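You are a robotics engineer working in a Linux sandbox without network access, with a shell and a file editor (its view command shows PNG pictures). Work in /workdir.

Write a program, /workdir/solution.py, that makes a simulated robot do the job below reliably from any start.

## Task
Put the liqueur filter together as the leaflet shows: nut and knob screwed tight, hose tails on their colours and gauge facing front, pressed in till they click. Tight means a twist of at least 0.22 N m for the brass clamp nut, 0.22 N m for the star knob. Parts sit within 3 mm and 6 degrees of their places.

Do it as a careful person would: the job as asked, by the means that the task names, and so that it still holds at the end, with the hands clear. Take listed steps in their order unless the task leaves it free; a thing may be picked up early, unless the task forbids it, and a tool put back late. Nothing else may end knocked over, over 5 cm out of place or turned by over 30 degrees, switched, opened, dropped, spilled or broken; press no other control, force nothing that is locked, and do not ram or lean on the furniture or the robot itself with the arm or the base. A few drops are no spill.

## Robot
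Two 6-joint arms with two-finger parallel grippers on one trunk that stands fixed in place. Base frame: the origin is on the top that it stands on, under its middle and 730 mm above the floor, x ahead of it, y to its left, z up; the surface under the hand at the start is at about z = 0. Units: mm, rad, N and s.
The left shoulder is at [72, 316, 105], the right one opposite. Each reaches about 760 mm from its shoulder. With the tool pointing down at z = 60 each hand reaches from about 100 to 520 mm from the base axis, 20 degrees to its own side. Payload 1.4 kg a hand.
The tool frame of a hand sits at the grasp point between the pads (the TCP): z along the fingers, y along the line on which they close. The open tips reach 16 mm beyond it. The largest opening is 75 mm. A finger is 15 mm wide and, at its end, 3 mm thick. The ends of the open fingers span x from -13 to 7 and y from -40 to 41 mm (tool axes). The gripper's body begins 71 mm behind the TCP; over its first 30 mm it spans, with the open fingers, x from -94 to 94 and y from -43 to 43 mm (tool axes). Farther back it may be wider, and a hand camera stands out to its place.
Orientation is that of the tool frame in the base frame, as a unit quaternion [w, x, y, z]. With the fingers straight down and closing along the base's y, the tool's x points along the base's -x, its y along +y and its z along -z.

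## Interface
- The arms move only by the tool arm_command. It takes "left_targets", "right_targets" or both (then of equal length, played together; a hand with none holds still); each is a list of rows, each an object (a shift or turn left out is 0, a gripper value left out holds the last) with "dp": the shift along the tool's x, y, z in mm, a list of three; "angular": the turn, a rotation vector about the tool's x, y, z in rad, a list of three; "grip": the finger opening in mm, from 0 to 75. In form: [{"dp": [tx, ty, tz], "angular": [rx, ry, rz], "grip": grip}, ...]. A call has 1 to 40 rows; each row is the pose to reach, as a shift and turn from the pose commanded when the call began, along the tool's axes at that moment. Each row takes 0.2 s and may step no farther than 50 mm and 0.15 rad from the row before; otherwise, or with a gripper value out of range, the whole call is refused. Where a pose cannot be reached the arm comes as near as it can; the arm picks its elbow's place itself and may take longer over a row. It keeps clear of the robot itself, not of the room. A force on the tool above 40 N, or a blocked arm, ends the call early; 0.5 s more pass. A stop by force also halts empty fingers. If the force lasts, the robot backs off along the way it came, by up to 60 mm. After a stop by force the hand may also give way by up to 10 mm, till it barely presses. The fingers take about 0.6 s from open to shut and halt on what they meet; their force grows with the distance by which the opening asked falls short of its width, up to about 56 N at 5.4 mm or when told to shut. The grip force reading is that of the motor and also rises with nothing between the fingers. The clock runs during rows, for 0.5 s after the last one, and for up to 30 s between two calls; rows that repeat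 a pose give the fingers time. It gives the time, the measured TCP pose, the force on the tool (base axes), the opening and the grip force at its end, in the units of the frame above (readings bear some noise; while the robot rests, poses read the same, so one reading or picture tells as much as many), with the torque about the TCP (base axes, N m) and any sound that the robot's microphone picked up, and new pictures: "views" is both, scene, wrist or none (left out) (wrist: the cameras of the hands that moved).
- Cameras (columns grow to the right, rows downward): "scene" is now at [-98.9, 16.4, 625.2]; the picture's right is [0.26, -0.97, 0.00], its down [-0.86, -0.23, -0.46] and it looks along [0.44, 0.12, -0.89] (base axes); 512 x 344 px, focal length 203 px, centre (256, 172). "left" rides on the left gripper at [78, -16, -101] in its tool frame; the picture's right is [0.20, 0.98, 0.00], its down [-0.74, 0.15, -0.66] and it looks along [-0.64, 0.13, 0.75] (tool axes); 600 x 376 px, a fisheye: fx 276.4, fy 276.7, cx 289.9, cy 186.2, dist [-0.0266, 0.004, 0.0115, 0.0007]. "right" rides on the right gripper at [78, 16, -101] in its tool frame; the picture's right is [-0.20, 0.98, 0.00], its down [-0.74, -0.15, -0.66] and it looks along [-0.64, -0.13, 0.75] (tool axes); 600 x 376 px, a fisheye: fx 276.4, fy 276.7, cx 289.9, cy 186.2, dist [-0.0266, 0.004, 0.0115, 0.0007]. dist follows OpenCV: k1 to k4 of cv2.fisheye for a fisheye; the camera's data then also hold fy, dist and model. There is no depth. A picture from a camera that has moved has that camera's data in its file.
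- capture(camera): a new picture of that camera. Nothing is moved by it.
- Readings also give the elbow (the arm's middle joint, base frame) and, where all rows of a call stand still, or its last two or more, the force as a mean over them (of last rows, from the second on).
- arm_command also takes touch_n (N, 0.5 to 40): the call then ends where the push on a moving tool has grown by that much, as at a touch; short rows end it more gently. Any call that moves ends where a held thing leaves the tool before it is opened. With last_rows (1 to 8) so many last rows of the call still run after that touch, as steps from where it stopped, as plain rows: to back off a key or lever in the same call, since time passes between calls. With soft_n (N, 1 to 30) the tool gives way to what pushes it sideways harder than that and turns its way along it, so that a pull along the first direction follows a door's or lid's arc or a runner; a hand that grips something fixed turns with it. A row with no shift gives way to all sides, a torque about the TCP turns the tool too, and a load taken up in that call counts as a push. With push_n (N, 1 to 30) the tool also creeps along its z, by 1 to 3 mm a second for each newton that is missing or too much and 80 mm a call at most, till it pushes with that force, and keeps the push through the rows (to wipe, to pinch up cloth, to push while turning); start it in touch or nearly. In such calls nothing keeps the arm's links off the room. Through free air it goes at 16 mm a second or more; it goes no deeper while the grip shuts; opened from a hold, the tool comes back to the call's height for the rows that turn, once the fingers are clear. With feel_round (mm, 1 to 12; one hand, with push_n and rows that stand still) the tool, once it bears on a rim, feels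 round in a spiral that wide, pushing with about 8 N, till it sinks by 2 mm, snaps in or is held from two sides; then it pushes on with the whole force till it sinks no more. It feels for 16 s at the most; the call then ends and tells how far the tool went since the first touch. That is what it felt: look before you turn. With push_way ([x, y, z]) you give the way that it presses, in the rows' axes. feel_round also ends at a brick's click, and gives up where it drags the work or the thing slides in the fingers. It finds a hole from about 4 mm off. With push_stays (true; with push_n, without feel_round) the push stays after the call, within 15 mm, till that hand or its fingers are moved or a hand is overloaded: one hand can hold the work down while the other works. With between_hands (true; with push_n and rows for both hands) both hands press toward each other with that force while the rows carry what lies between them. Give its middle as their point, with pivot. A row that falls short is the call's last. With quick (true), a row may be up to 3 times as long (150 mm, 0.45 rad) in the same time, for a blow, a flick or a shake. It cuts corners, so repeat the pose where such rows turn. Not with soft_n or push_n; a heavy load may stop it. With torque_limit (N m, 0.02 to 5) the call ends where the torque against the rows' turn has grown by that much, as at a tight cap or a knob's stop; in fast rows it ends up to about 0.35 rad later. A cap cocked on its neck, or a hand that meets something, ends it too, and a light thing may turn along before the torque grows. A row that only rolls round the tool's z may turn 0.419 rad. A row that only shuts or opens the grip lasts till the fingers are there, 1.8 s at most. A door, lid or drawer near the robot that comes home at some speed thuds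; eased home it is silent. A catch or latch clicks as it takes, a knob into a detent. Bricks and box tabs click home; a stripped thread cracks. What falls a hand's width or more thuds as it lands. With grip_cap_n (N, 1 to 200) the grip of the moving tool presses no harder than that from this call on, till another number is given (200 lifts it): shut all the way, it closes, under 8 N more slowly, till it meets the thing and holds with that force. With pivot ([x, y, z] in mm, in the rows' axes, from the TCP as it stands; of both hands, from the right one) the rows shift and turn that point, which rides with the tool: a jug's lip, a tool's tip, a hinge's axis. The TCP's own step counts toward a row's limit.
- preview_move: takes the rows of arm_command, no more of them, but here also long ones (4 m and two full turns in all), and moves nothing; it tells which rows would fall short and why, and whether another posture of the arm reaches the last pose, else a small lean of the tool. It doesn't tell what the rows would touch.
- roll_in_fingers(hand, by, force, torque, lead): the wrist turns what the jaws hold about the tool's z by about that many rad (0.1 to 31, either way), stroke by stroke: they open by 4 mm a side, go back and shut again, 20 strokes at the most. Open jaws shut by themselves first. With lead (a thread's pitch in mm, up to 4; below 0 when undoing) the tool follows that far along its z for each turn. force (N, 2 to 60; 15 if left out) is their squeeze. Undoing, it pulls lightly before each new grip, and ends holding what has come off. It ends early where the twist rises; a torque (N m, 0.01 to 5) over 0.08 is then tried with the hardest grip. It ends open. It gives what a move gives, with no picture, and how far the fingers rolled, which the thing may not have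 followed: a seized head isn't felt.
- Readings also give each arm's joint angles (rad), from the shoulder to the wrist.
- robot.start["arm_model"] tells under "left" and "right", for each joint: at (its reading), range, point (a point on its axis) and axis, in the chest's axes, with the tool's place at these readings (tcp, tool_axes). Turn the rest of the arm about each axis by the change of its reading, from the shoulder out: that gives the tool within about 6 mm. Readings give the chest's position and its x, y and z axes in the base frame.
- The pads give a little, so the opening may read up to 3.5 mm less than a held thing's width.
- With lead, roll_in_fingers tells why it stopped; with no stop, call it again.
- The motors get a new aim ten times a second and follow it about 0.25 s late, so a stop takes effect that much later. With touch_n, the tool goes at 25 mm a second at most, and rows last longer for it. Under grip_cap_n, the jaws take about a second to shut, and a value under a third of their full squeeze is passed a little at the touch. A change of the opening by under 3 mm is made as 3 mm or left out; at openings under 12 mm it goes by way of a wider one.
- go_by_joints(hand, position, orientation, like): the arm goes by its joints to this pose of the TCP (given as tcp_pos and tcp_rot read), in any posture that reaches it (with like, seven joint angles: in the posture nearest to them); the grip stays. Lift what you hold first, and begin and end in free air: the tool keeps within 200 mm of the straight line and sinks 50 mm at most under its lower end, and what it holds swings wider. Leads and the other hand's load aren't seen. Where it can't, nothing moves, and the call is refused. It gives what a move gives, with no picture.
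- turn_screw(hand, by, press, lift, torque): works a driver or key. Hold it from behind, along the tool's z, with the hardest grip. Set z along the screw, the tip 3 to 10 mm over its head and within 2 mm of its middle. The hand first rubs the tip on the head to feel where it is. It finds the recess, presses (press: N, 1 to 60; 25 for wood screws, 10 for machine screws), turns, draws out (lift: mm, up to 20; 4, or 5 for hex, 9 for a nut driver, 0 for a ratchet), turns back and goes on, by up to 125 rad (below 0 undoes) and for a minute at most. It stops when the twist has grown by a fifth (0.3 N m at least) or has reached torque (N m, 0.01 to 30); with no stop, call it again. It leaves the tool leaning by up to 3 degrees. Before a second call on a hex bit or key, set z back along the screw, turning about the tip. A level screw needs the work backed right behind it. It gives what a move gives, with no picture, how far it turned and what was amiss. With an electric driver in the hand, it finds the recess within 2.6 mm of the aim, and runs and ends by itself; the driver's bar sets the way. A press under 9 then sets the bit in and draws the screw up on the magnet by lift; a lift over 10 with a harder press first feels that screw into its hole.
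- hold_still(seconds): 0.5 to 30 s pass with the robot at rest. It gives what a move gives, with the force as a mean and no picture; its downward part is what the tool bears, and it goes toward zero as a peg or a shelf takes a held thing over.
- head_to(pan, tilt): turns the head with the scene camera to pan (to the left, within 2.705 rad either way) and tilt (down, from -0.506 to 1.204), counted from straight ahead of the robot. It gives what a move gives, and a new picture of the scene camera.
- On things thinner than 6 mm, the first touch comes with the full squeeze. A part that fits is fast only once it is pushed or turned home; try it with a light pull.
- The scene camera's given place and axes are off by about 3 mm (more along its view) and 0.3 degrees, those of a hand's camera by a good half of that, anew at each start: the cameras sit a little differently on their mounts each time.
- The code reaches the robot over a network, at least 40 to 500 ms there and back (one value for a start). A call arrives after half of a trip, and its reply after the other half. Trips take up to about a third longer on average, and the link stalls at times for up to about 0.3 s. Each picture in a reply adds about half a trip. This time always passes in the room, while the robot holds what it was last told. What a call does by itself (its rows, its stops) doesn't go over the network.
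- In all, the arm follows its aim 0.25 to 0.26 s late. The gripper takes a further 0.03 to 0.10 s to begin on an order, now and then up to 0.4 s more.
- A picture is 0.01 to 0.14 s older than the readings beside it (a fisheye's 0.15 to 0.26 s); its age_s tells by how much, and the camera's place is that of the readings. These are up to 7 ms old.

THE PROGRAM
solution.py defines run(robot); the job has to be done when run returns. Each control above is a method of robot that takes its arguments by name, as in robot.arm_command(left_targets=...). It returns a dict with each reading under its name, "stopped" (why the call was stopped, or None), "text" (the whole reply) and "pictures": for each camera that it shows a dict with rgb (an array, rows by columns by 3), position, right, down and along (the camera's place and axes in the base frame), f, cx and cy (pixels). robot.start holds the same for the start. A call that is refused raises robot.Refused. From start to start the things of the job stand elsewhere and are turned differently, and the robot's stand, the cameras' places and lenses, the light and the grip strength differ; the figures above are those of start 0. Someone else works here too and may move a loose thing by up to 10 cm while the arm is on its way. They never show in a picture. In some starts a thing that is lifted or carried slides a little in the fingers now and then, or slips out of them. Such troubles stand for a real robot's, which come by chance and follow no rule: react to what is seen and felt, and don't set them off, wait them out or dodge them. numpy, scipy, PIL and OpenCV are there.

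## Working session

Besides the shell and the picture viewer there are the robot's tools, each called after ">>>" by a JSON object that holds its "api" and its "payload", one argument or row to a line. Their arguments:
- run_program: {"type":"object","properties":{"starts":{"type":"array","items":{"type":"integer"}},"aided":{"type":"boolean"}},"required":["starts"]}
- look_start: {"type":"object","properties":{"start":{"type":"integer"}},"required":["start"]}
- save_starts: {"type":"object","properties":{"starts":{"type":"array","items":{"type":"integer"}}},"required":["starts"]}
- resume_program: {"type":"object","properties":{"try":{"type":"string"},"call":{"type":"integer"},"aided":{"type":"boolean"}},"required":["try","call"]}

Start 0 reads:
t: 0.0
left_tcp_pos: [187.5, 532.6, 127.9]
left_tcp_rot: [0.0, -0.003, 1.0, 0.008]
left_ft_force: [-0.7, 0.0, -0.9]
left_wrist_torque: [-0.01, 0.0, 0.0]
left_grip_width: 75.0
left_grip_force: 0.1
left_joint angles: [-0.93, 0.054, 0.0, 1.759, 1.316, 1.581, -0.923]
left_elbow: [80.0, 327.1, 369.2]
right_tcp_pos: [304.2, -295.9, 127.1]
right_tcp_rot: [-0.004, 0.001, 1.0, 0.003]
right_ft_force: [0.6, 0.6, 0.4]
right_wrist_torque: [0.01, -0.01, 0.02]
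right_grip_width: 75.0
right_grip_force: 0.1
right_joint angles: [0.01, 0.07, 0.0, 1.747, 1.333, 1.564, 0.012]
right_elbow: [98.0, -300.0, 367.9]
chest position: [-0.1, 0.1, 104.9]
chest axes: [[1.0, 0.0, 0.0], [0.0, 1.0, 0.0], [0.0, 0.0, 1.0]]
head pan, tilt: [0.262, 1.098]
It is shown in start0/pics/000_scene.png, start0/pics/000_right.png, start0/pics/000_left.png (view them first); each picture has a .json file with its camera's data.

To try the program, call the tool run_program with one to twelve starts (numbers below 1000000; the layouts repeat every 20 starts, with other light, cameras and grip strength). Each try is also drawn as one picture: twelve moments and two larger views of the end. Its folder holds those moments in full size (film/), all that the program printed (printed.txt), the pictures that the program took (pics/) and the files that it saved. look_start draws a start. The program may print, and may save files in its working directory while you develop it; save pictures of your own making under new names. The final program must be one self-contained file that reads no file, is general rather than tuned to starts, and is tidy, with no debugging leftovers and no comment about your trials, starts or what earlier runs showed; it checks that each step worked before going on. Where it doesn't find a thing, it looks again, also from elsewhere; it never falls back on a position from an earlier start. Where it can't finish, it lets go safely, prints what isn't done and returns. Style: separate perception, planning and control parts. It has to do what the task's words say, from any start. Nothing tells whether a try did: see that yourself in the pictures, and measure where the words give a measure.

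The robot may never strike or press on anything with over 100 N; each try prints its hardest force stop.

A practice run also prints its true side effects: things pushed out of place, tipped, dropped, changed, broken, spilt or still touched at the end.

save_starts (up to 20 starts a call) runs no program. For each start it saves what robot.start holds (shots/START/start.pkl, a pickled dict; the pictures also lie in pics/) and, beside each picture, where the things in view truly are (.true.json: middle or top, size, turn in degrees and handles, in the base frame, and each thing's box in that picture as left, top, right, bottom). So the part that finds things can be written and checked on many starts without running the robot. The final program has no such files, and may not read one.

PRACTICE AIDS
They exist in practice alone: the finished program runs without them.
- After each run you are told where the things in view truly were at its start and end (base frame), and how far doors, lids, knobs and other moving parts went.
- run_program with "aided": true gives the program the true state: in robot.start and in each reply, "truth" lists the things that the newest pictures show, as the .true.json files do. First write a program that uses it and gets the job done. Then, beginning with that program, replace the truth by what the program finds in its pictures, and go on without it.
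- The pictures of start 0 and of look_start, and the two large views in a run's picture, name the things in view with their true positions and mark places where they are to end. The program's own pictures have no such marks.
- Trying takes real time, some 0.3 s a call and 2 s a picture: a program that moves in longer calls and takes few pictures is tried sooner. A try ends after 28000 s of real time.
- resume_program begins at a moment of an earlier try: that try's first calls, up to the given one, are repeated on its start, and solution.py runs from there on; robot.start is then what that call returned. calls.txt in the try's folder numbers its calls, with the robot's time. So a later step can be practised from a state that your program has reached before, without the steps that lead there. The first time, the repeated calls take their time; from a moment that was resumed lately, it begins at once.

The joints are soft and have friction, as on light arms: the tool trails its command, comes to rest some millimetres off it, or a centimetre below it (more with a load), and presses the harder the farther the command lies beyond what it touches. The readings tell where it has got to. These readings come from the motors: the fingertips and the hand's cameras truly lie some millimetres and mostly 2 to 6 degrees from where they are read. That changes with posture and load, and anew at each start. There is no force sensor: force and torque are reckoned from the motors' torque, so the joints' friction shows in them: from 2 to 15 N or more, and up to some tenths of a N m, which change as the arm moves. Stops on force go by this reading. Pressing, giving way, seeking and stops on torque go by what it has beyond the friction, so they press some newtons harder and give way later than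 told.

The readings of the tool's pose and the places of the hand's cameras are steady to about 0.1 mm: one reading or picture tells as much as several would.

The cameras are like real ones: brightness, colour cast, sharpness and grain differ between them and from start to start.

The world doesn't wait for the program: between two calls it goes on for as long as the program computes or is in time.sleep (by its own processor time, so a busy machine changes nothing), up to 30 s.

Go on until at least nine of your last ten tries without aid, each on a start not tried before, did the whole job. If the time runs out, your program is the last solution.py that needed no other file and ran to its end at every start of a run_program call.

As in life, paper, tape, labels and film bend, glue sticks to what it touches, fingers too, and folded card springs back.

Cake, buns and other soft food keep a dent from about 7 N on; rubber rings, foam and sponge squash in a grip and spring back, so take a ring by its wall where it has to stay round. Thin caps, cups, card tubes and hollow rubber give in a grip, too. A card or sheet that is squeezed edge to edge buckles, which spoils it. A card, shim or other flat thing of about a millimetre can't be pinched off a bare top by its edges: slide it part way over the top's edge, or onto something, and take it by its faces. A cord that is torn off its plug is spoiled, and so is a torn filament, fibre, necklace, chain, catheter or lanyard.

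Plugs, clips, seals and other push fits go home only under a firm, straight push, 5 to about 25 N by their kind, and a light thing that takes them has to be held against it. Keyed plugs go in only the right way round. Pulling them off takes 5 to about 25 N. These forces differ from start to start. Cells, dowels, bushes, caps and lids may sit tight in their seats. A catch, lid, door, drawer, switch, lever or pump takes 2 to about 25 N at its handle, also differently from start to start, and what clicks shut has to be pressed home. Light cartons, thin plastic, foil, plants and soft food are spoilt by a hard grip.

```bash
cd /workdir; ls -laR . | head -50; cat start0/pics/*.json; nproc; free -g; python3 -c "import numpy, scipy, cv2, PIL; print(numpy.__version__, scipy.__version__, cv2.__version__, PIL.__version__)"; pip list 2>/dev/null
```

```text
.:
total 16
drwxr-xr-x  4 agent agent 4096 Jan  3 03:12 .
drwxr-xr-x 22 root  root  4096 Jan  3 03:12 ..
drwxr-xr-x  2 agent agent 4096 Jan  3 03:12 pics
drwxr-xr-x  3 agent agent 4096 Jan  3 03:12 start0

./pics:
total 8
drwxr-xr-x 2 agent agent 4096 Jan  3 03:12 .
drwxr-xr-x 4 agent agent 4096 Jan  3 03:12 ..

./start0:
total 12
drwxr-xr-x 3 agent agent 4096 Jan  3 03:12 .
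drwxr-xr-x 4 agent agent 4096 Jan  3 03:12 ..
drwxr-xr-x 2 agent agent 4096 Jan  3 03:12 pics

./start0/pics:
total 908
drwxr-xr-x 2 agent agent   4096 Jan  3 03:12 .
drwxr-xr-x 3 agent agent   4096 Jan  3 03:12 ..
-rw-r--r-- 1 agent agent    270 Jan  1  1970 000_left.json
-rw-r--r-- 1 agent agent 299512 Jan  1  1970 000_left.png
-rw-r--r-- 1 agent agent    271 Jan  1  1970 000_right.json
-rw-r--r-- 1 agent agent 308911 Jan  1  1970 000_right.png
-rw-r--r-- 1 agent agent    193 Jan  1  1970 000_scene.json
-rw-r--r-- 1 agent agent 291916 Jan  1  1970 000_scene.png
{"position": [109.8, 514.8, 228.3], "right": [-0.2102, 0.9775, 0.0153], "down": [0.7387, 0.1486, 0.6575], "along": [0.6404, 0.1495, -0.7533], "f": 276.4, "cx": 289.9, "cy": 186.2, "fy": 276.7, "dist": [-0.0266, 0.004, 0.0115, 0.0007], "model": "fisheye", "age_s": 0.164}{"position": [226.8, -281.0, 228.5], "right": [0.2053, 0.9787, 0.0042], "down": [0.745, -0.1591, 0.6478], "along": [0.6347, -0.1298, -0.7617], "f": 276.4, "cx": 289.9, "cy": 186.2, "fy": 276.7, "dist": [-0.0266, 0.004, 0.0115, 0.0007], "model": "fisheye", "age_s": 0.244}{"position": [-98.9, 16.4, 625.2], "right": [0.2594, -0.9658, 0.0], "down": [-0.8599, -0.231, -0.4552], "along": [0.4396, 0.1181, -0.8904], "f": 202.6, "cx": 256.0, "cy": 172.0, "age_s": 0.033}2
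               total        used        free      shared  buff/cache   available
Mem:               3           0           3           0           0           3
Swap:              0           0           0
2.3.5 1.16.1 4.12.0 12.3.0
```

View /workdir/start0/pics/000_scene.png

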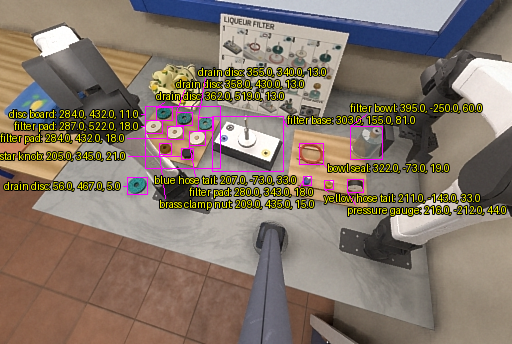

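View /workdir/start0/pics/000_right.png

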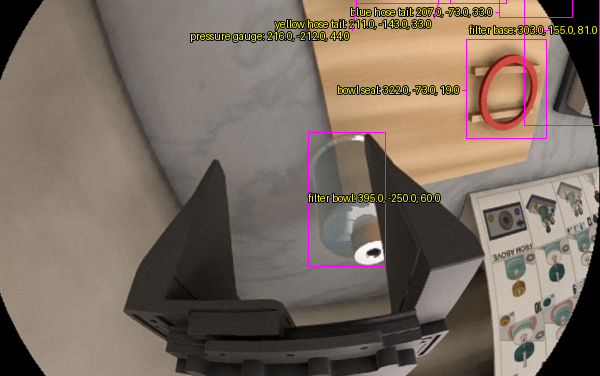

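View /workdir/start0/pics/000_left.png

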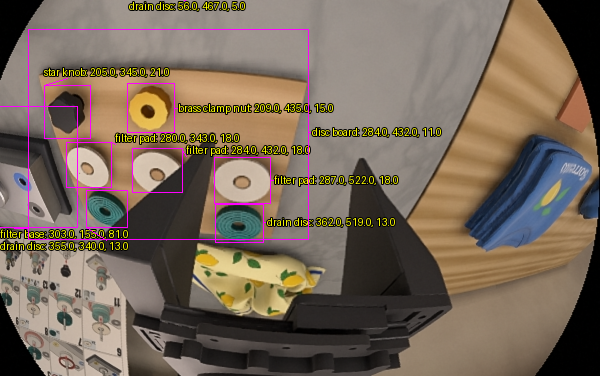

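>>> {"api": "save_starts", "payload": {
  "starts": [0,1,2,3,4,5,6,7,8,9,10,11,12,13,14,15,16,17,18,19]
}}

```text
shots/0: start.pkl, pics/000_scene.true.json, pics/000_right.true.json, pics/000_left.true.json
shots/1: start.pkl, pics/000_scene.true.json, pics/000_right.true.json, pics/000_left.true.json
shots/2: start.pkl, pics/000_scene.true.json, pics/000_right.true.json, pics/000_left.true.json
shots/3: start.pkl, pics/000_scene.true.json, pics/000_right.true.json, pics/000_left.true.json
shots/4: start.pkl, pics/000_scene.true.json, pics/000_right.true.json, pics/000_left.true.json
shots/5: start.pkl, pics/000_scene.true.json, pics/000_right.true.json, pics/000_left.true.json
shots/6: start.pkl, pics/000_scene.true.json, pics/000_right.true.json, pics/000_left.true.json
shots/7: start.pkl, pics/000_scene.true.json, pics/000_right.true.json, pics/000_left.true.json
shots/8: start.pkl, pics/000_scene.true.json, pics/000_right.true.json, pics/000_left.true.json
shots/9: start.pkl, pics/000_scene.true.json, pics/000_right.true.json, pics/000_left.true.json
shots/10: start.pkl, pics/000_scene.true.json, pics/000_right.true.json, pics/000_left.true.json
shots/11: start.pkl, pics/000_scene.true.json, pics/000_right.true.json, pics/000_left.true.json
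shots/12: start.pkl, pics/000_scene.true.json, pics/000_right.true.json, pics/000_left.true.json
shots/13: start.pkl, pics/000_scene.true.json, pics/000_right.true.json, pics/000_left.true.json
shots/14: start.pkl, pics/000_scene.true.json, pics/000_right.true.json, pics/000_left.true.json
shots/15: start.pkl, pics/000_scene.true.json, pics/000_right.true.json, pics/000_left.true.json
shots/16: start.pkl, pics/000_scene.true.json, pics/000_right.true.json, pics/000_left.true.json
shots/17: start.pkl, pics/000_scene.true.json, pics/000_right.true.json, pics/000_left.true.json
shots/18: start.pkl, pics/000_scene.true.json, pics/000_right.true.json, pics/000_left.true.json
shots/19: start.pkl, pics/000_scene.true.json, pics/000_right.true.json, pics/000_left.true.json
```

```bash
cd /workdir; ls -R shots/0; cat shots/0/pics/000_scene.true.json; echo; python3 -c "
import pickle
d=pickle.load(open('shots/0/start.pkl','rb'))
for k,v in d.items():
    if k=='pictures':
        for c,p in v.items(): print(c,{a:(b if a!='rgb' else b.shape) for a,b in p.items()})
    else: print(k,':',v)
"
```

```text
shots/0:
pics
start.pkl

shots/0/pics:
000_left.json
000_left.png
000_left.true.json
000_right.json
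000_right.png
000_right.true.json
000_scene.json
000_scene.png
000_scene.true.json
{"time_s": 0.0, "things": [{"name": "filter base", "centre": [303.0, 155.0, 81.0], "size": [230.0, 130.0, 161.0], "yaw": -98.0, "tilt": 0, "foot_top_z": [0.0, 161.0], "box": [212, 116, 283, 171]}, {"name": "drain disc", "centre": [362.0, 519.0, 13.0], "size": [58.0, 58.0, 10.0], "yaw": 88.0, "tilt": 0, "foot_top_z": [8.0, 18.0], "box": [156, 107, 172, 120]}, {"name": "filter pad", "centre": [287.0, 522.0, 18.0], "size": [58.0, 58.0, 4.0], "yaw": 88.0, "tilt": 0, "foot_top_z": [16.0, 20.0], "box": [145, 120, 162, 133]}, {"name": "drain disc", "centre": [358.0, 430.0, 13.0], "size": [58.0, 58.0, 10.0], "yaw": 88.0, "tilt": 0, "foot_top_z": [8.0, 18.0], "box": [176, 112, 192, 125]}, {"name": "filter pad", "centre": [284.0, 432.0, 18.0], "size": [58.0, 58.0, 4.0], "yaw": 88.0, "tilt": 0, "foot_top_z": [16.0, 20.0], "box": [167, 126, 183, 139]}, {"name": "drain disc", "centre": [355.0, 340.0, 13.0], "size": [58.0, 58.0, 10.0], "yaw": 88.0, "tilt": 0, "foot_top_z": [8.0, 18.0], "box": [198, 117, 213, 130]}, {"name": "filter pad", "centre": [280.0, 343.0, 18.0], "size": [58.0, 58.0, 4.0], "yaw": 88.0, "tilt": 0, "foot_top_z": [16.0, 20.0], "box": [189, 131, 205, 145]}, {"name": "drain disc", "centre": [56.0, 467.0, 5.0], "size": [58.0, 58.0, 10.0], "yaw": -107.0, "tilt": 0, "foot_top_z": [0.0, 10.0], "box": [127, 177, 147, 194]}, {"name": "bowl seal", "centre": [322.0, -73.0, 19.0], "size": [83.0, 83.0, 5.0], "yaw": 94.0, "tilt": 0, "foot_top_z": [16.0, 21.0], "box": [299, 143, 323, 164]}, {"name": "filter bowl", "centre": [395.0, -250.0, 60.0], "size": [82.0, 82.0, 105.0], "yaw": -129.0, "tilt": 0, "foot_top_z": [8.0, 113.0], "box": [350, 126, 382, 159]}, {"name": "brass clamp nut", "centre": [209.0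, 435.0, 15.0], "size": [37.0, 37.0, 14.0], "yaw": 88.0, "tilt": 0, "foot_top_z": [8.0, 22.0], "box": [159, 143, 171, 154]}, {"name": "star knob", "centre": [205.0, 345.0, 21.0], "size": [40.0, 40.0, 26.0], "yaw": 88.0, "tilt": 0, "foot_top_z": [8.0, 34.0], "box": [181, 148, 193, 159]}, {"name": "blue hose tail", "centre": [207.0, -73.0, 33.0], "size": [24.0, 24.0, 48.0], "yaw": -86.0, "tilt": 0, "foot_top_z": [9.0, 57.0], "box": [303, 176, 311, 185]}, {"name": "yellow hose tail", "centre": [211.0, -143.0, 33.0], "size": [24.0, 24.0, 48.0], "yaw": -86.0, "tilt": 0, "foot_top_z": [9.0, 57.0], "box": [324, 180, 333, 189]}, {"name": "pressure gauge", "centre": [216.0, -212.0, 44.0], "size": [45.0, 18.0, 71.0], "yaw": -86.0, "tilt": 0, "foot_top_z": [9.0, 80.0], "box": [347, 179, 363, 192]}, {"name": "disc board", "centre": [284.0, 432.0, 11.0], "size": [270.0, 218.0, 21.0], "yaw": -92.0, "tilt": 0, "foot_top_z": [0.0, 21.0], "box": [145, 106, 220, 168]}]}
stopped : None
text : t: 0.0
left_tcp_pos: [187.5, 532.6, 127.9]
left_tcp_rot: [0.0, -0.003, 1.0, 0.008]
left_ft_force: [-0.7, 0.0, -0.9]
left_wrist_torque: [-0.01, 0.0, 0.0]
left_grip_width: 75.0
left_grip_force: 0.1
left_joint angles: [-0.93, 0.054, 0.0, 1.759, 1.316, 1.581, -0.923]
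left_elbow: [80.0, 327.1, 369.2]
right_tcp_pos: [304.2, -295.9, 127.1]
right_tcp_rot: [-0.004, 0.001, 1.0, 0.003]
right_ft_force: [0.6, 0.6, 0.4]
right_wrist_torque: [0.01, -0.01, 0.02]
right_grip_width: 75.0
right_grip_force: 0.1
right_joint angles: [0.01, 0.07, 0.0, 1.747, 1.333, 1.564, 0.012]
right_elbow: [98.0, -300.0, 367.9]
chest position: [-0.1, 0.1, 104.9]
chest axes: [[1.0, 0.0, 0.0], [0.0, 1.0, 0.0], [0.0, 0.0, 1.0]]
head pan, tilt: [0.262, 1.098]
t : 0.0
left_tcp_pos : [187.5, 532.6, 127.9]
left_tcp_rot : [0.0, -0.003, 1.0, 0.008]
left_ft_force : [-0.7, 0.0, -0.9]
left_wrist_torque : [-0.01, 0.0, 0.0]
left_grip_width : 75.0
left_grip_force : 0.1
left_joint angles : [-0.93, 0.054, 0.0, 1.759, 1.316, 1.581, -0.923]
left_elbow : [80.0, 327.1, 369.2]
right_tcp_pos : [304.2, -295.9, 127.1]
right_tcp_rot : [-0.004, 0.001, 1.0, 0.003]
right_ft_force : [0.6, 0.6, 0.4]
right_wrist_torque : [0.01, -0.01, 0.02]
right_grip_width : 75.0
right_grip_force : 0.1
right_joint angles : [0.01, 0.07, 0.0, 1.747, 1.333, 1.564, 0.012]
right_elbow : [98.0, -300.0, 367.9]
chest position : [-0.1, 0.1, 104.9]
chest axes : [[1.0, 0.0, 0.0], [0.0, 1.0, 0.0], [0.0, 0.0, 1.0]]
head pan, tilt : [0.262, 1.098]
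scene {'position': array([-98.9,  16.4, 625.2]), 'right': array([ 0.2594, -0.9658,  0.    ]), 'down': array([-0.8599, -0.231 , -0.4552]), 'along': array([ 0.4396,  0.1181, -0.8904]), 'f': 202.6, 'cx': 256.0, 'cy': 172.0, 'age_s': 0.033, 'rgb': (344, 512, 3)}
right {'position': array([ 226.8, -281. ,  228.5]), 'right': array([0.2053, 0.9787, 0.0042]), 'down': array([ 0.745 , -0.1591,  0.6478]), 'along': array([ 0.6347, -0.1298, -0.7617]), 'f': 276.4, 'cx': 289.9, 'cy': 186.2, 'fy': 276.7, 'dist': array([-0.0266,  0.004 ,  0.0115,  0.0007]), 'model': 'fisheye', 'age_s': 0.244, 'rgb': (376, 600, 3)}
left {'position': array([109.8, 514.8, 228.3]), 'right': array([-0.2102,  0.9775,  0.0153]), 'down': array([0.7387, 0.1486, 0.6575]), 'along': array([ 0.6404,  0.1495, -0.7533]), 'f': 276.4, 'cx': 289.9, 'cy': 186.2, 'fy': 276.7, 'dist': array([-0.0266,  0.004 ,  0.0115,  0.0007]), 'model': 'fisheye', 'age_s': 0.164, 'rgb': (376, 600, 3)}
arm_model : {'left': {'at': [-0.93026, 0.05376, 0.0, 1.75947, 1.31615, 1.58109, -0.92276], 'range': [[-2.58309, 3.01942], [-1.53589, 2.05949], [0.0, 0.0], [0.03491, 3.05433], [-1.53589, 1.53589], [0.03491, 3.10669], [-2.05949, 2.05949]], 'point': [[60.0, 300.0, -40.9], [72.0, 316.0, 0.0], [72.0, 316.0, 0.0], [80.4, 327.4, 263.7], [231.2, 529.6, 263.1], [255.3, 562.0, 189.6], [231.7, 530.9, 153.8]], 'axis': [[0.0, 0.0, -1.0], [-0.8018, 0.5976, 0.0], [0.0, 0.0, 0.0], [-0.8018, 0.5976, 0.0], [-0.8018, 0.5976, 0.0], [0.5975, 0.8017, 0.0124], [0.0009, -0.0161, 0.9999]], 'slides': [False, False, False, False, False, False, False], 'tcp': [187.6, 532.7, 22.9], 'tool_axes': [[-1.0, -0.0076, 0.0007], [-0.0076, 0.9998, 0.0161], [-0.0009, 0.0161, -0.9999]]}, 'right': {'at': [0.00995, 0.06929, 0.0, 1.74795, 1.33343, 1.56347, 0.01222], 'range': [[-2.58309,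 3.01942], [-1.53589, 2.05949], [0.0, 0.0], [0.03491, 3.05433], [-1.53589, 1.53589], [0.03491, 3.10669], [-2.05949, 2.05949]], 'point': [[60.0, -300.0, -40.9], [80.0, -299.8, 0.0], [80.0, -299.8, 0.0], [98.3, -299.6, 263.4], [350.5, -297.1, 261.8], [389.3, -296.7, 187.5], [349.5, -296.8, 152.5]], 'axis': [[0.0, 0.0, 1.0], [-0.01, 1.0, 0.0], [0.0, 0.0, 0.0], [-0.01, 1.0, 0.0], [-0.01, 1.0, 0.0], [-0.9999, -0.01, 0.009], [-0.009, 0.0072, -0.9999]], 'slides': [False, False, False, False, False, False, False], 'tcp': [304.3, -295.8, 22.0], 'tool_axes': [[-1.0, 0.0022, 0.009], [0.0023, 1.0, 0.0071], [-0.009, 0.0072, -0.9999]]}}
```

```bash
cd /workdir; mkdir -p v; python3 -c "
import cv2, numpy as np
for g in range(2):
    ims=[cv2.imread(f'shots/{i}/pics/000_scene.png') for i in range(g*10,g*10+10)]
    ims=[cv2.resize(im[0:260,60:460],None,fx=1.5,fy=1.5,interpolation=cv2.INTER_CUBIC) for im in ims]
    for i,im in enumerate(ims): cv2.putText(im,str(g*10+i),(5,25),0,1,(0,255,255),2)
    ims+= [ims[0]*0]*2
    cv2.imwrite(f'v/sc{g}.png',np.vstack([np.hstack(ims[r*3:r*3+3]) for r in range(4)]))
im=cv2.imread('shots/0/pics/000_scene.png')
cv2.imwrite('v/s0.png',cv2.resize(im[0:230,110:410],None,fx=5,fy=5,interpolation=cv2.INTER_CUBIC))
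"
```

```text
(no output)
```

View /workdir/v/s0.png

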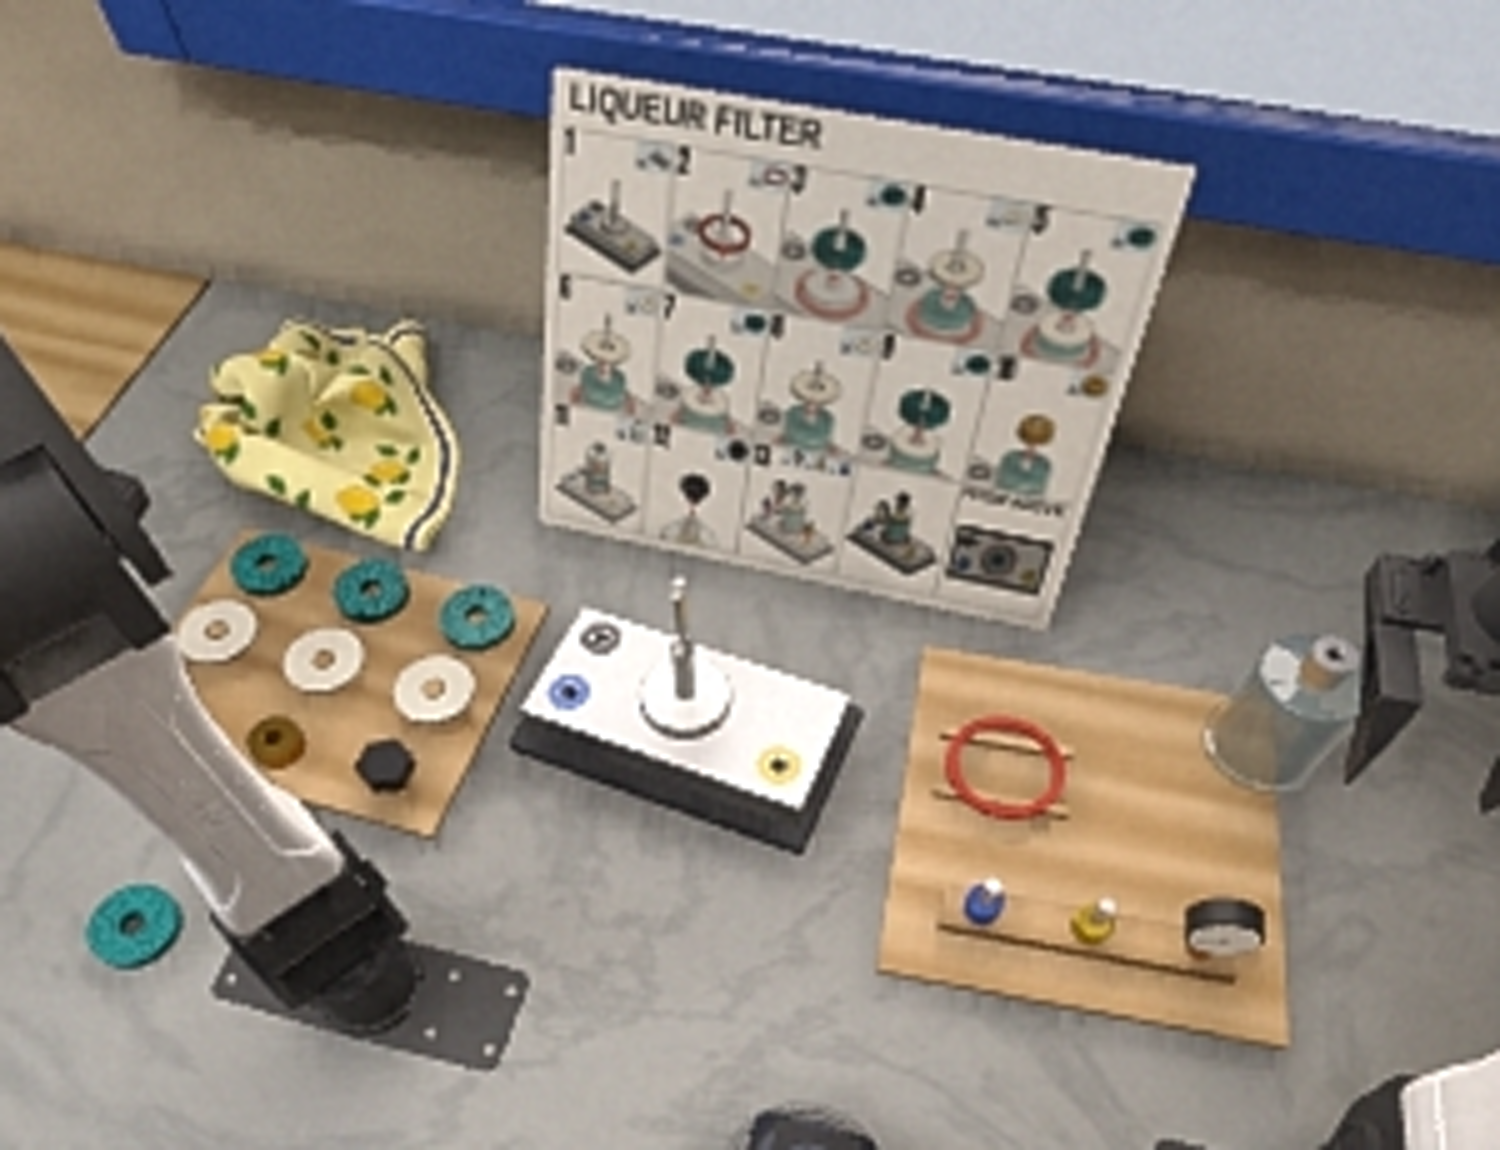

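View /workdir/v/sc0.png

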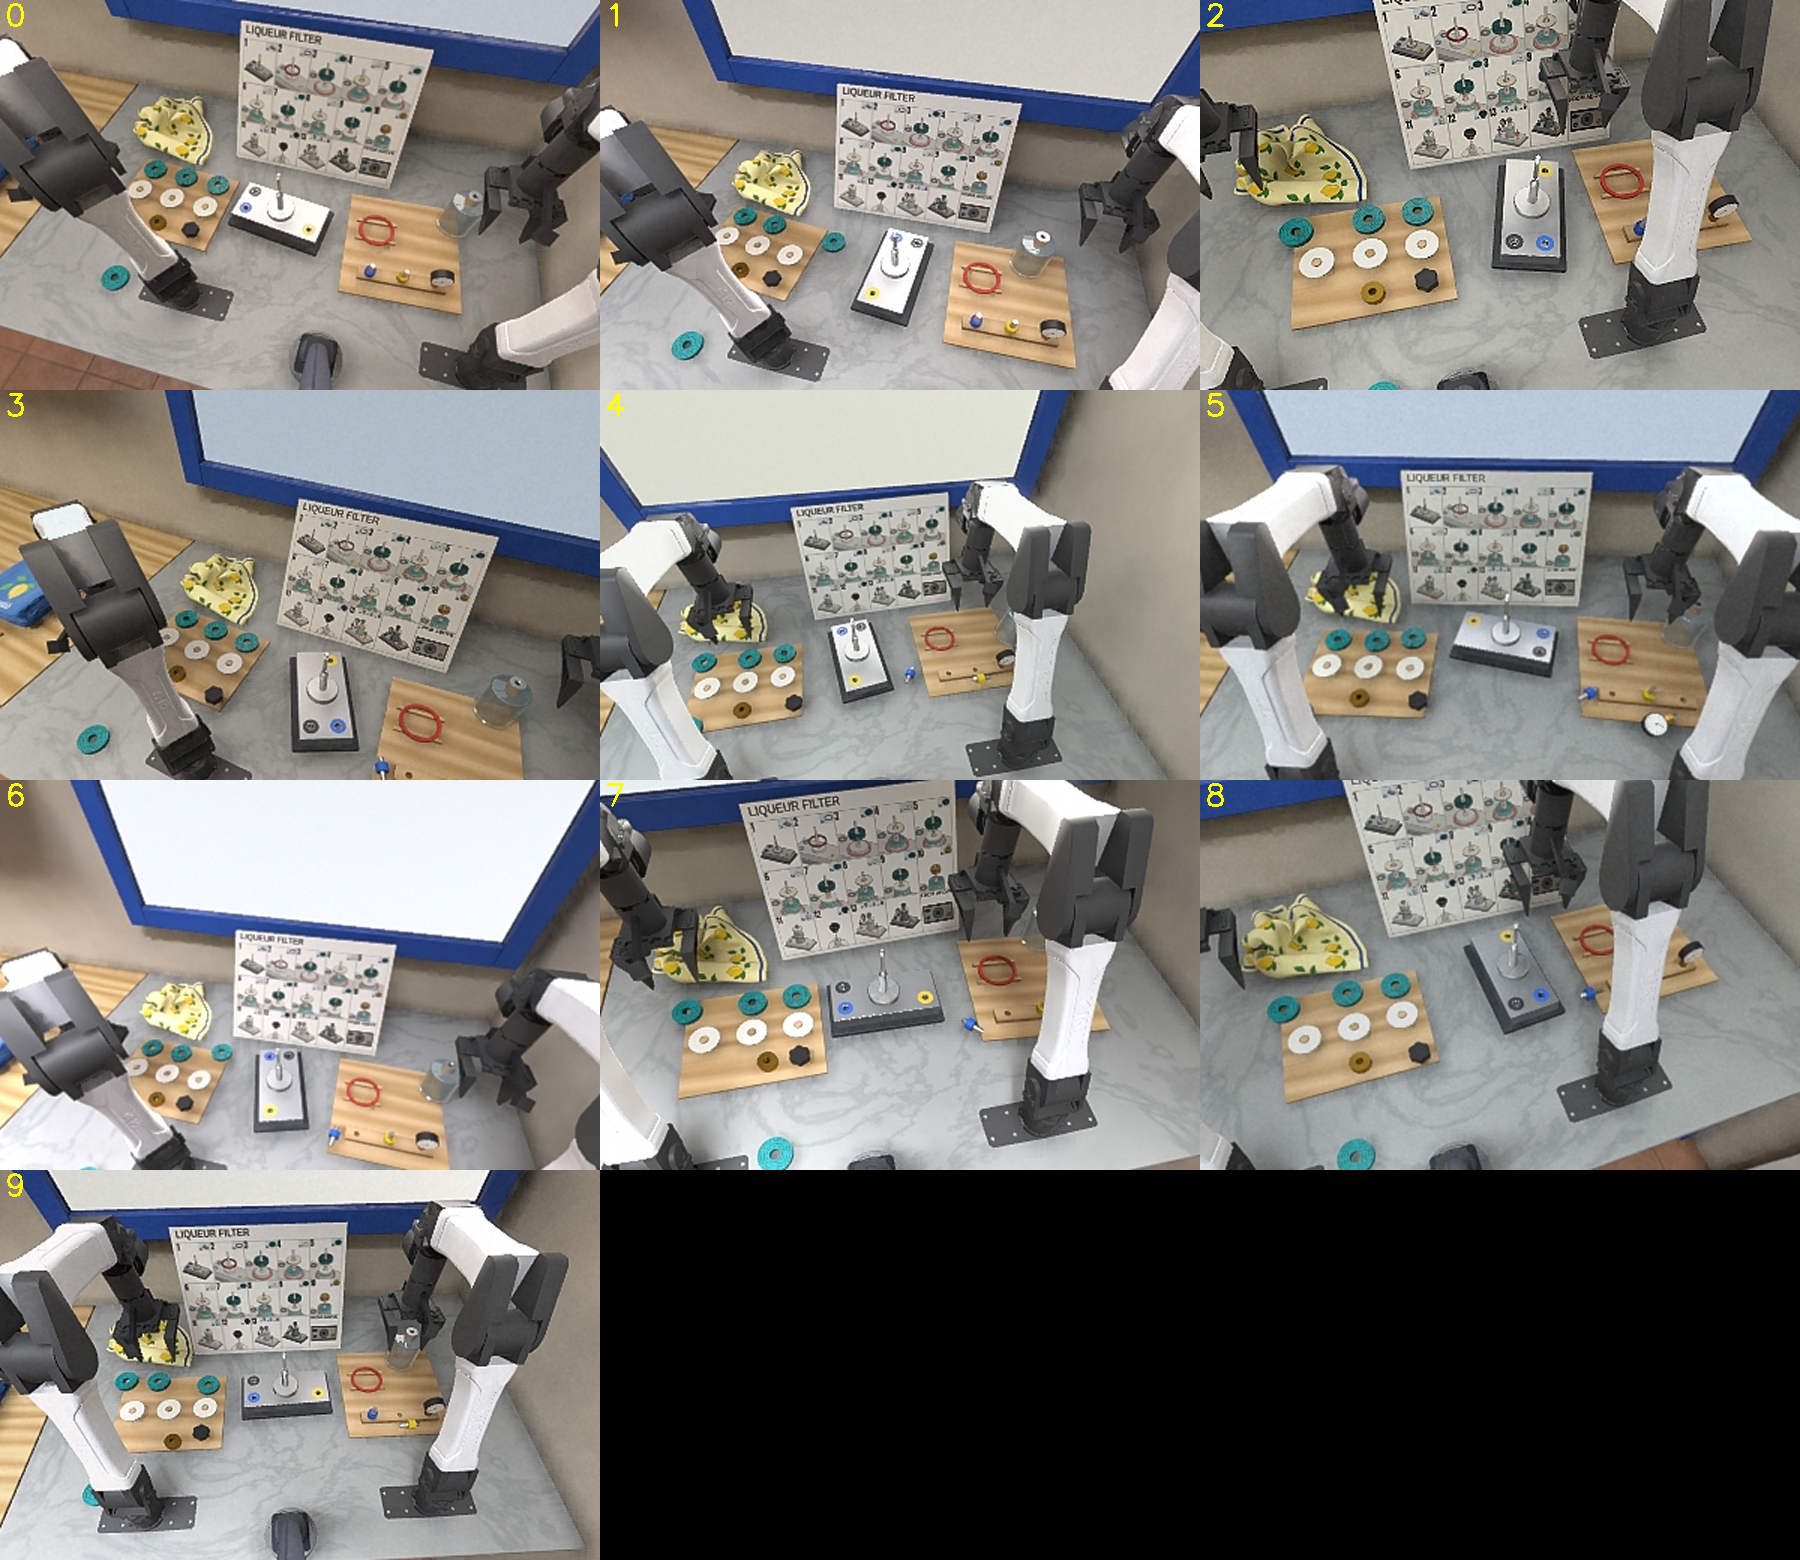

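View /workdir/v/sc1.png

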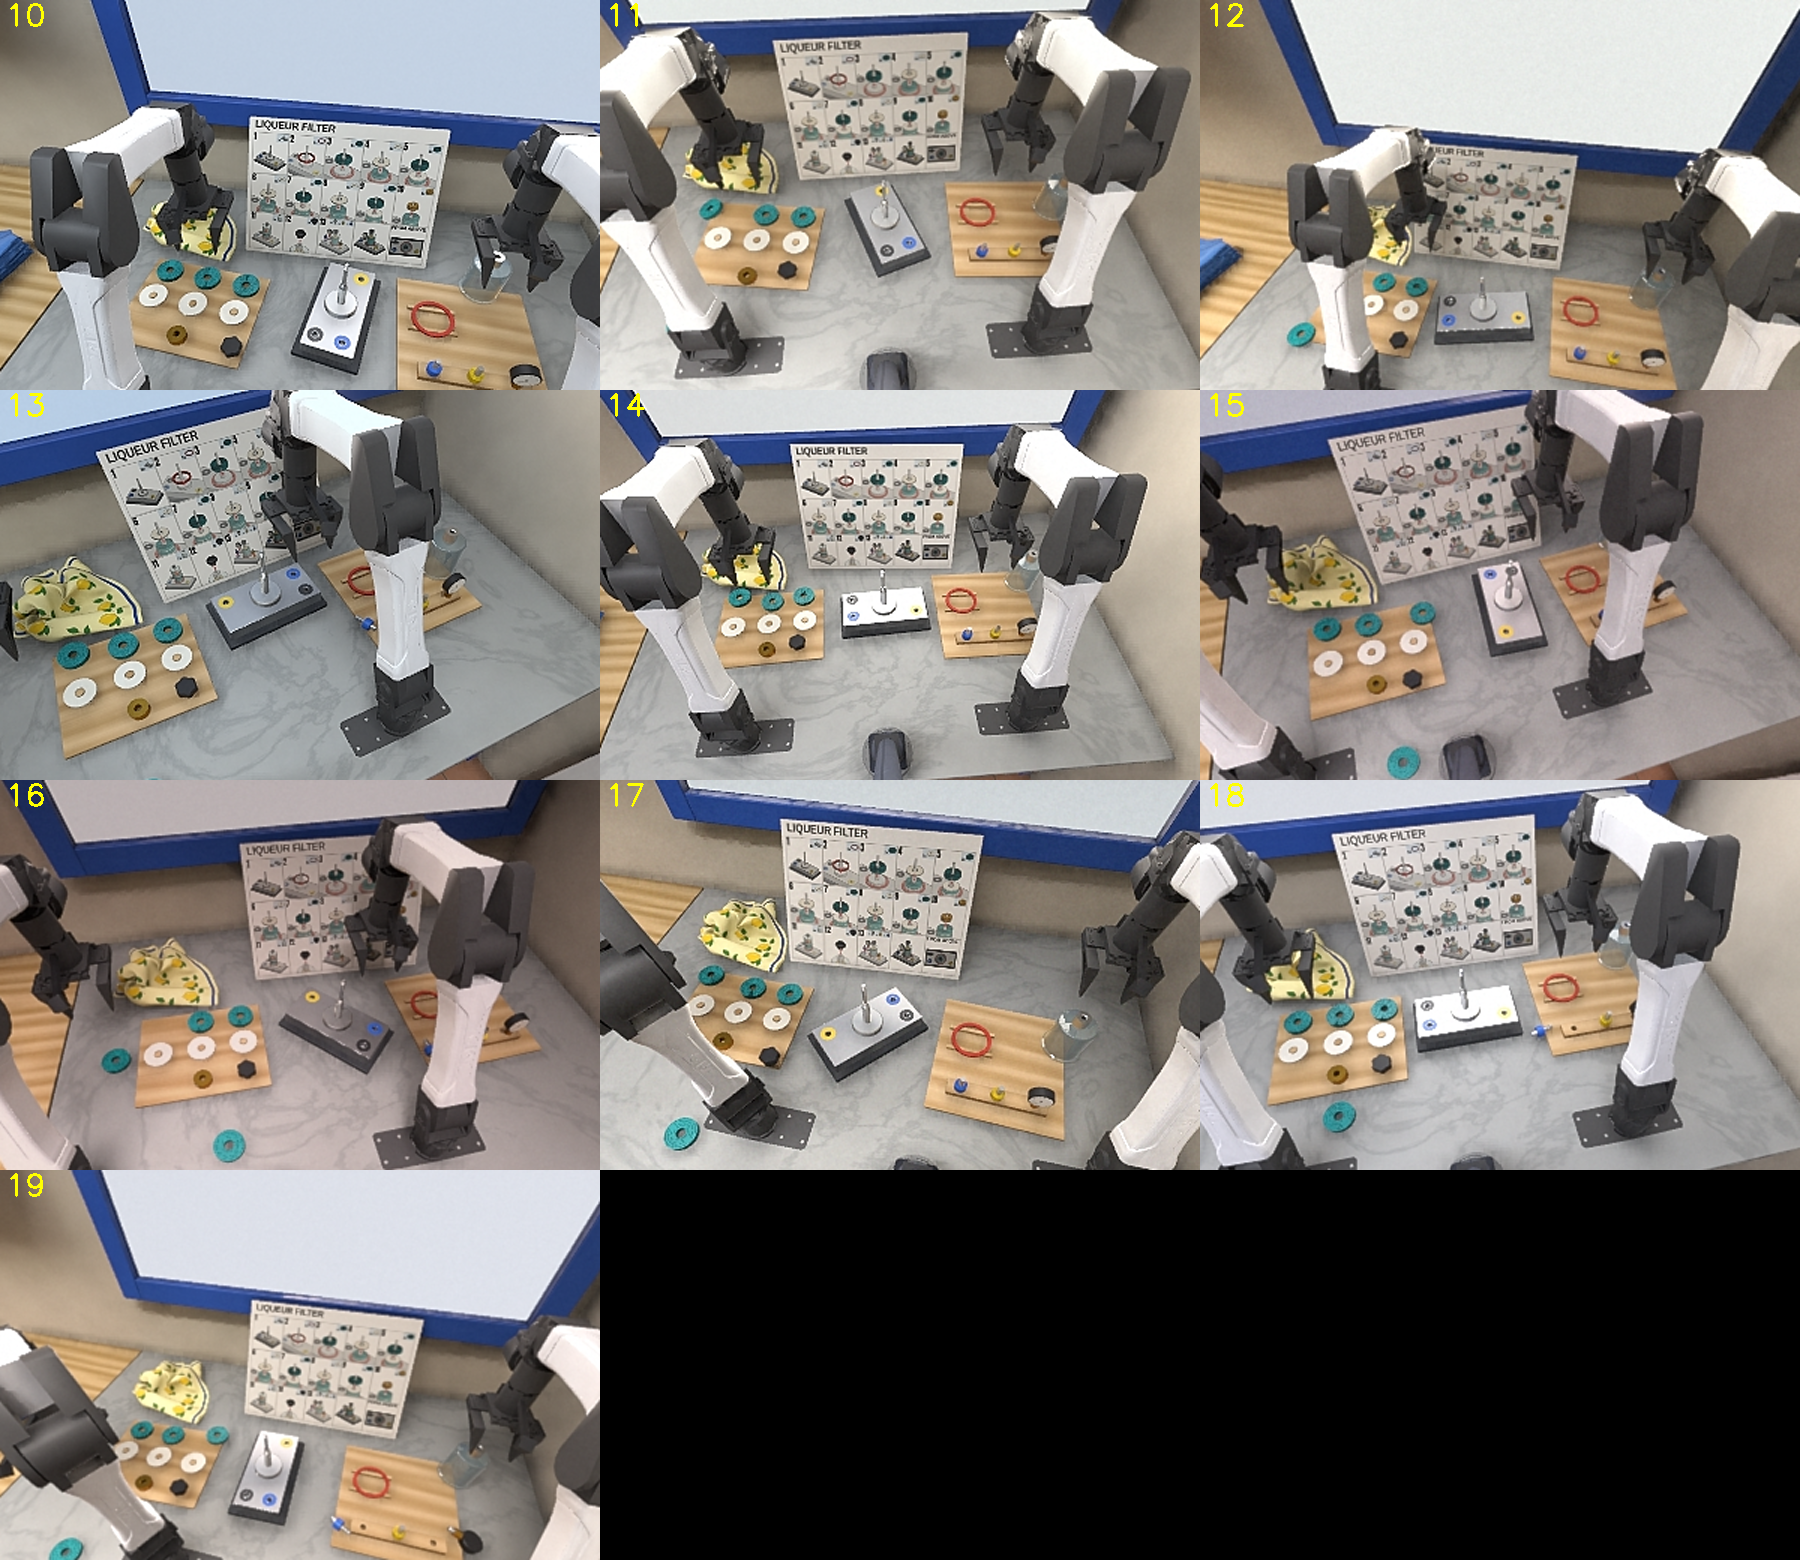

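```bash
cd /workdir; python3 -c "
import json,pickle
for i in range(20):
    d=pickle.load(open(f'shots/{i}/start.pkl','rb'))
    print('---',i,d['left_tcp_pos'],d['right_tcp_pos'],d['head pan, tilt'],d['pictures']['scene']['f'],d['pictures']['scene']['position'],d['chest position'])
    seen={}
    for c in ['scene','left','right']:
        for t in json.load(open(f'shots/{i}/pics/000_{c}.true.json'))['things']:
            seen[(t['name'],tuple(t['centre']))]=t
    for k in sorted(seen):
        t=seen[k]
        if t['name']=='filter pad' and t['tilt']==0: continue
        print('  ',t['name'],[int(v) for v in t['centre']],'yaw',t['yaw'],'tilt',t['tilt'],t['foot_top_z'],{a:b for a,b in t.items() if a not in ('name','centre','yaw','tilt','foot_top_z','box','size')} or '')
"
```

```text
--- 0 [187.5, 532.6, 127.9] [304.2, -295.9, 127.1] [0.262, 1.098] 202.6 [-98.9  16.4 625.2] [-0.1, 0.1, 104.9]
   blue hose tail [207, -73, 33] yaw -86.0 tilt 0 [9.0, 57.0] 
   bowl seal [322, -73, 19] yaw 94.0 tilt 0 [16.0, 21.0] 
   brass clamp nut [209, 435, 15] yaw 88.0 tilt 0 [8.0, 22.0] 
   disc board [284, 432, 11] yaw -92.0 tilt 0 [0.0, 21.0] 
   drain disc [56, 467, 5] yaw -107.0 tilt 0 [0.0, 10.0] 
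   drain disc [355, 340, 13] yaw 88.0 tilt 0 [8.0, 18.0] 
   drain disc [358, 430, 13] yaw 88.0 tilt 0 [8.0, 18.0] 
   drain disc [362, 519, 13] yaw 88.0 tilt 0 [8.0, 18.0] 
   filter base [303, 155, 81] yaw -98.0 tilt 0 [0.0, 161.0] 
   filter bowl [395, -250, 60] yaw -129.0 tilt 0 [8.0, 113.0] 
   pressure gauge [216, -212, 44] yaw -86.0 tilt 0 [9.0, 80.0] 
   star knob [205, 345, 21] yaw 88.0 tilt 0 [8.0, 34.0] 
   yellow hose tail [211, -143, 33] yaw -86.0 tilt 0 [9.0, 57.0] 
--- 1 [182.5, 533.7, 120.6] [398.0, -295.1, 123.9] [0.25, 0.951] 210.3 [-89.7  18.  635.3] [-0.0, -0.0, 105.1]
   blue hose tail [212, -75, 33] yaw -88.0 tilt 0 [9.0, 57.0] 
   bowl seal [328, -78, 19] yaw 92.0 tilt 0 [16.0, 21.0] 
   brass clamp nut [214, 469, 15] yaw 85.0 tilt 0 [8.0, 22.0] 
   disc board [289, 463, 11] yaw -95.0 tilt 0 [0.0, 21.0] 
   drain disc [28, 486, 5] yaw -7.0 tilt 0 [0.0, 10.0] 
   drain disc [352, 290, 5] yaw 2.0 tilt 0 [0.0, 10.0] 
   drain disc [364, 456, 13] yaw 85.0 tilt 0 [8.0, 18.0] 
   drain disc [372, 546, 13] yaw 85.0 tilt 0 [8.0, 18.0] 
   filter base [295, 116, 81] yaw 175.0 tilt 0 [0.0, 161.0] 
   filter bowl [397, -180, 60] yaw -4.0 tilt 0 [8.0, 113.0] 
   pressure gauge [217, -215, 44] yaw -88.0 tilt 0 [9.0, 80.0] 
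   star knob [206, 380, 21] yaw 85.0 tilt 0 [8.0, 34.0] 
   yellow hose tail [215, -145, 33] yaw -88.0 tilt 0 [9.0, 57.0] 
--- 2 [394.2, 295.6, 121.3] [396.3, -296.0, 123.7] [-0.23, 1.072] 265.2 [-96.7 -14.8 626.9] [0.1, -0.1, 105.0]
   blue hose tail [221, -359, 33] yaw -93.0 tilt 0 [9.0, 57.0] 
   bowl seal [335, -371, 19] yaw 87.0 tilt 0 [16.0, 21.0] 
   brass clamp nut [210, 116, 15] yaw 88.0 tilt 0 [8.0, 22.0] 
   drain disc [37, 121, 5] yaw -44.0 tilt 0 [0.0, 10.0] 
   drain disc [358, 22, 13] yaw 88.0 tilt 0 [8.0, 18.0] 
   drain disc [360, 112, 13] yaw 88.0 tilt 0 [8.0, 18.0] 
   drain disc [363, 241, 13] yaw 6.0 tilt 0 [8.0, 18.0] 
   filter base [307, -180, 81] yaw -17.0 tilt 0 [0.0, 161.0] 
   filter bowl [404, -522, 60] yaw 90.0 tilt 0 [8.0, 113.0] Traceback (most recent call last):
  File "<string>", line 13, in <module>
    print('  ',t['name'],[int(v) for v in t['centre']],'yaw',t['yaw'],'tilt',t['tilt'],t['foot_top_z'],{a:b for a,b in t.items() if a not in ('name','centre','yaw','tilt','foot_top_z','box','size')} or '')
                                                             ~^^^^^^^
KeyError: 'yaw'
```

>>> {"api": "look_start", "payload": {
  "start": 5
}}

```text
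t: 0.0
left_tcp_pos: [394.9, 295.5, 120.3]
left_tcp_rot: [-0.007, 0.0, 1.0, -0.004]
left_ft_force: [-0.3, 0.3, 0.1]
left_wrist_torque: [0.0, 0.02, -0.01]
left_grip_width: 75.0
left_grip_force: 0.1
left_joint angles: [0.009, 0.431, 0.0, 1.319, 1.403, 1.562, 0.009]
left_elbow: [190.1, 299.1, 345.1]
right_tcp_pos: [396.4, -295.1, 123.3]
right_tcp_rot: [-0.01, -0.001, 1.0, 0.005]
right_ft_force: [0.6, 0.6, -0.3]
right_wrist_torque: [0.03, 0.06, -0.02]
right_grip_width: 75.0
right_grip_force: 0.0
right_joint angles: [0.009, 0.445, 0.0, 1.288, 1.428, 1.562, 0.007]
right_elbow: [193.9, -299.1, 342.9]
chest position: [0.1, 0.1, 105.0]
chest axes: [[1.0, 0.0, 0.0], [0.0, 1.0, 0.0], [0.0, 0.0, 1.0]]
head pan, tilt: [0.04, 0.92]
pictures: runs/002_start5/pics/000_scene.png, runs/002_start5/pics/000_right.png, runs/002_start5/pics/000_left.png
```

```bash
cd /workdir; python3 -c "
import json,pickle
for i in range(20):
    d=pickle.load(open(f'shots/{i}/start.pkl','rb'))
    print('---',i,d['left_tcp_pos'],d['right_tcp_pos'],d['head pan, tilt'],d['pictures']['scene']['f'])
    seen={}
    for c in ['scene','left','right']:
        for t in json.load(open(f'shots/{i}/pics/000_{c}.true.json'))['things']:
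            seen[(t['name'],tuple(t['centre']))]=t
    s=''
    for k in sorted(seen):
        t=seen[k]
        if t['name'] in('filter pad','disc board') and t['tilt']==0: continue
        nm=t['name'].split()
        nm=nm[0] if 'tail' in nm else nm[-1]
        s+=f\"{nm}{tuple(int(v) for v in t['centre'])}\".replace(' ','')
        if nm in ('base','gauge') and 'yaw' in t: s+=f\"y{int(t['yaw'])}\"
        if t['tilt']: s+=f\" TILT{t['tilt']}\"+str({a:b for a,b in t.items() if a not in ('name','centre','tilt','box','size')})
        s+=' '
    print(s)
"
```

```text
--- 0 [187.5, 532.6, 127.9] [304.2, -295.9, 127.1] [0.262, 1.098] 202.6
blue(207,-73,33) seal(322,-73,19) nut(209,435,15) disc(56,467,5) disc(355,340,13) disc(358,430,13) disc(362,519,13) base(303,155,81)y-98 bowl(395,-250,60) gauge(216,-212,44)y-86 knob(205,345,21) yellow(211,-143,33) 
--- 1 [182.5, 533.7, 120.6] [398.0, -295.1, 123.9] [0.25, 0.951] 210.3
blue(212,-75,33) seal(328,-78,19) nut(214,469,15) disc(28,486,5) disc(352,290,5) disc(364,456,13) disc(372,546,13) base(295,116,81)y175 bowl(397,-180,60) gauge(217,-215,44)y-88 knob(206,380,21) yellow(215,-145,33) 
--- 2 [394.2, 295.6, 121.3] [396.3, -296.0, 123.7] [-0.23, 1.072] 265.2Traceback (most recent call last):
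  File "<string>", line 18, in <module>
    if t['tilt']: s+=f" TILT{t['tilt']}"+str({a:b for a,b in t.items() if a not in ('name','centre','tilt','box','size')})
       ~^^^^^^^^
KeyError: 'tilt'
```

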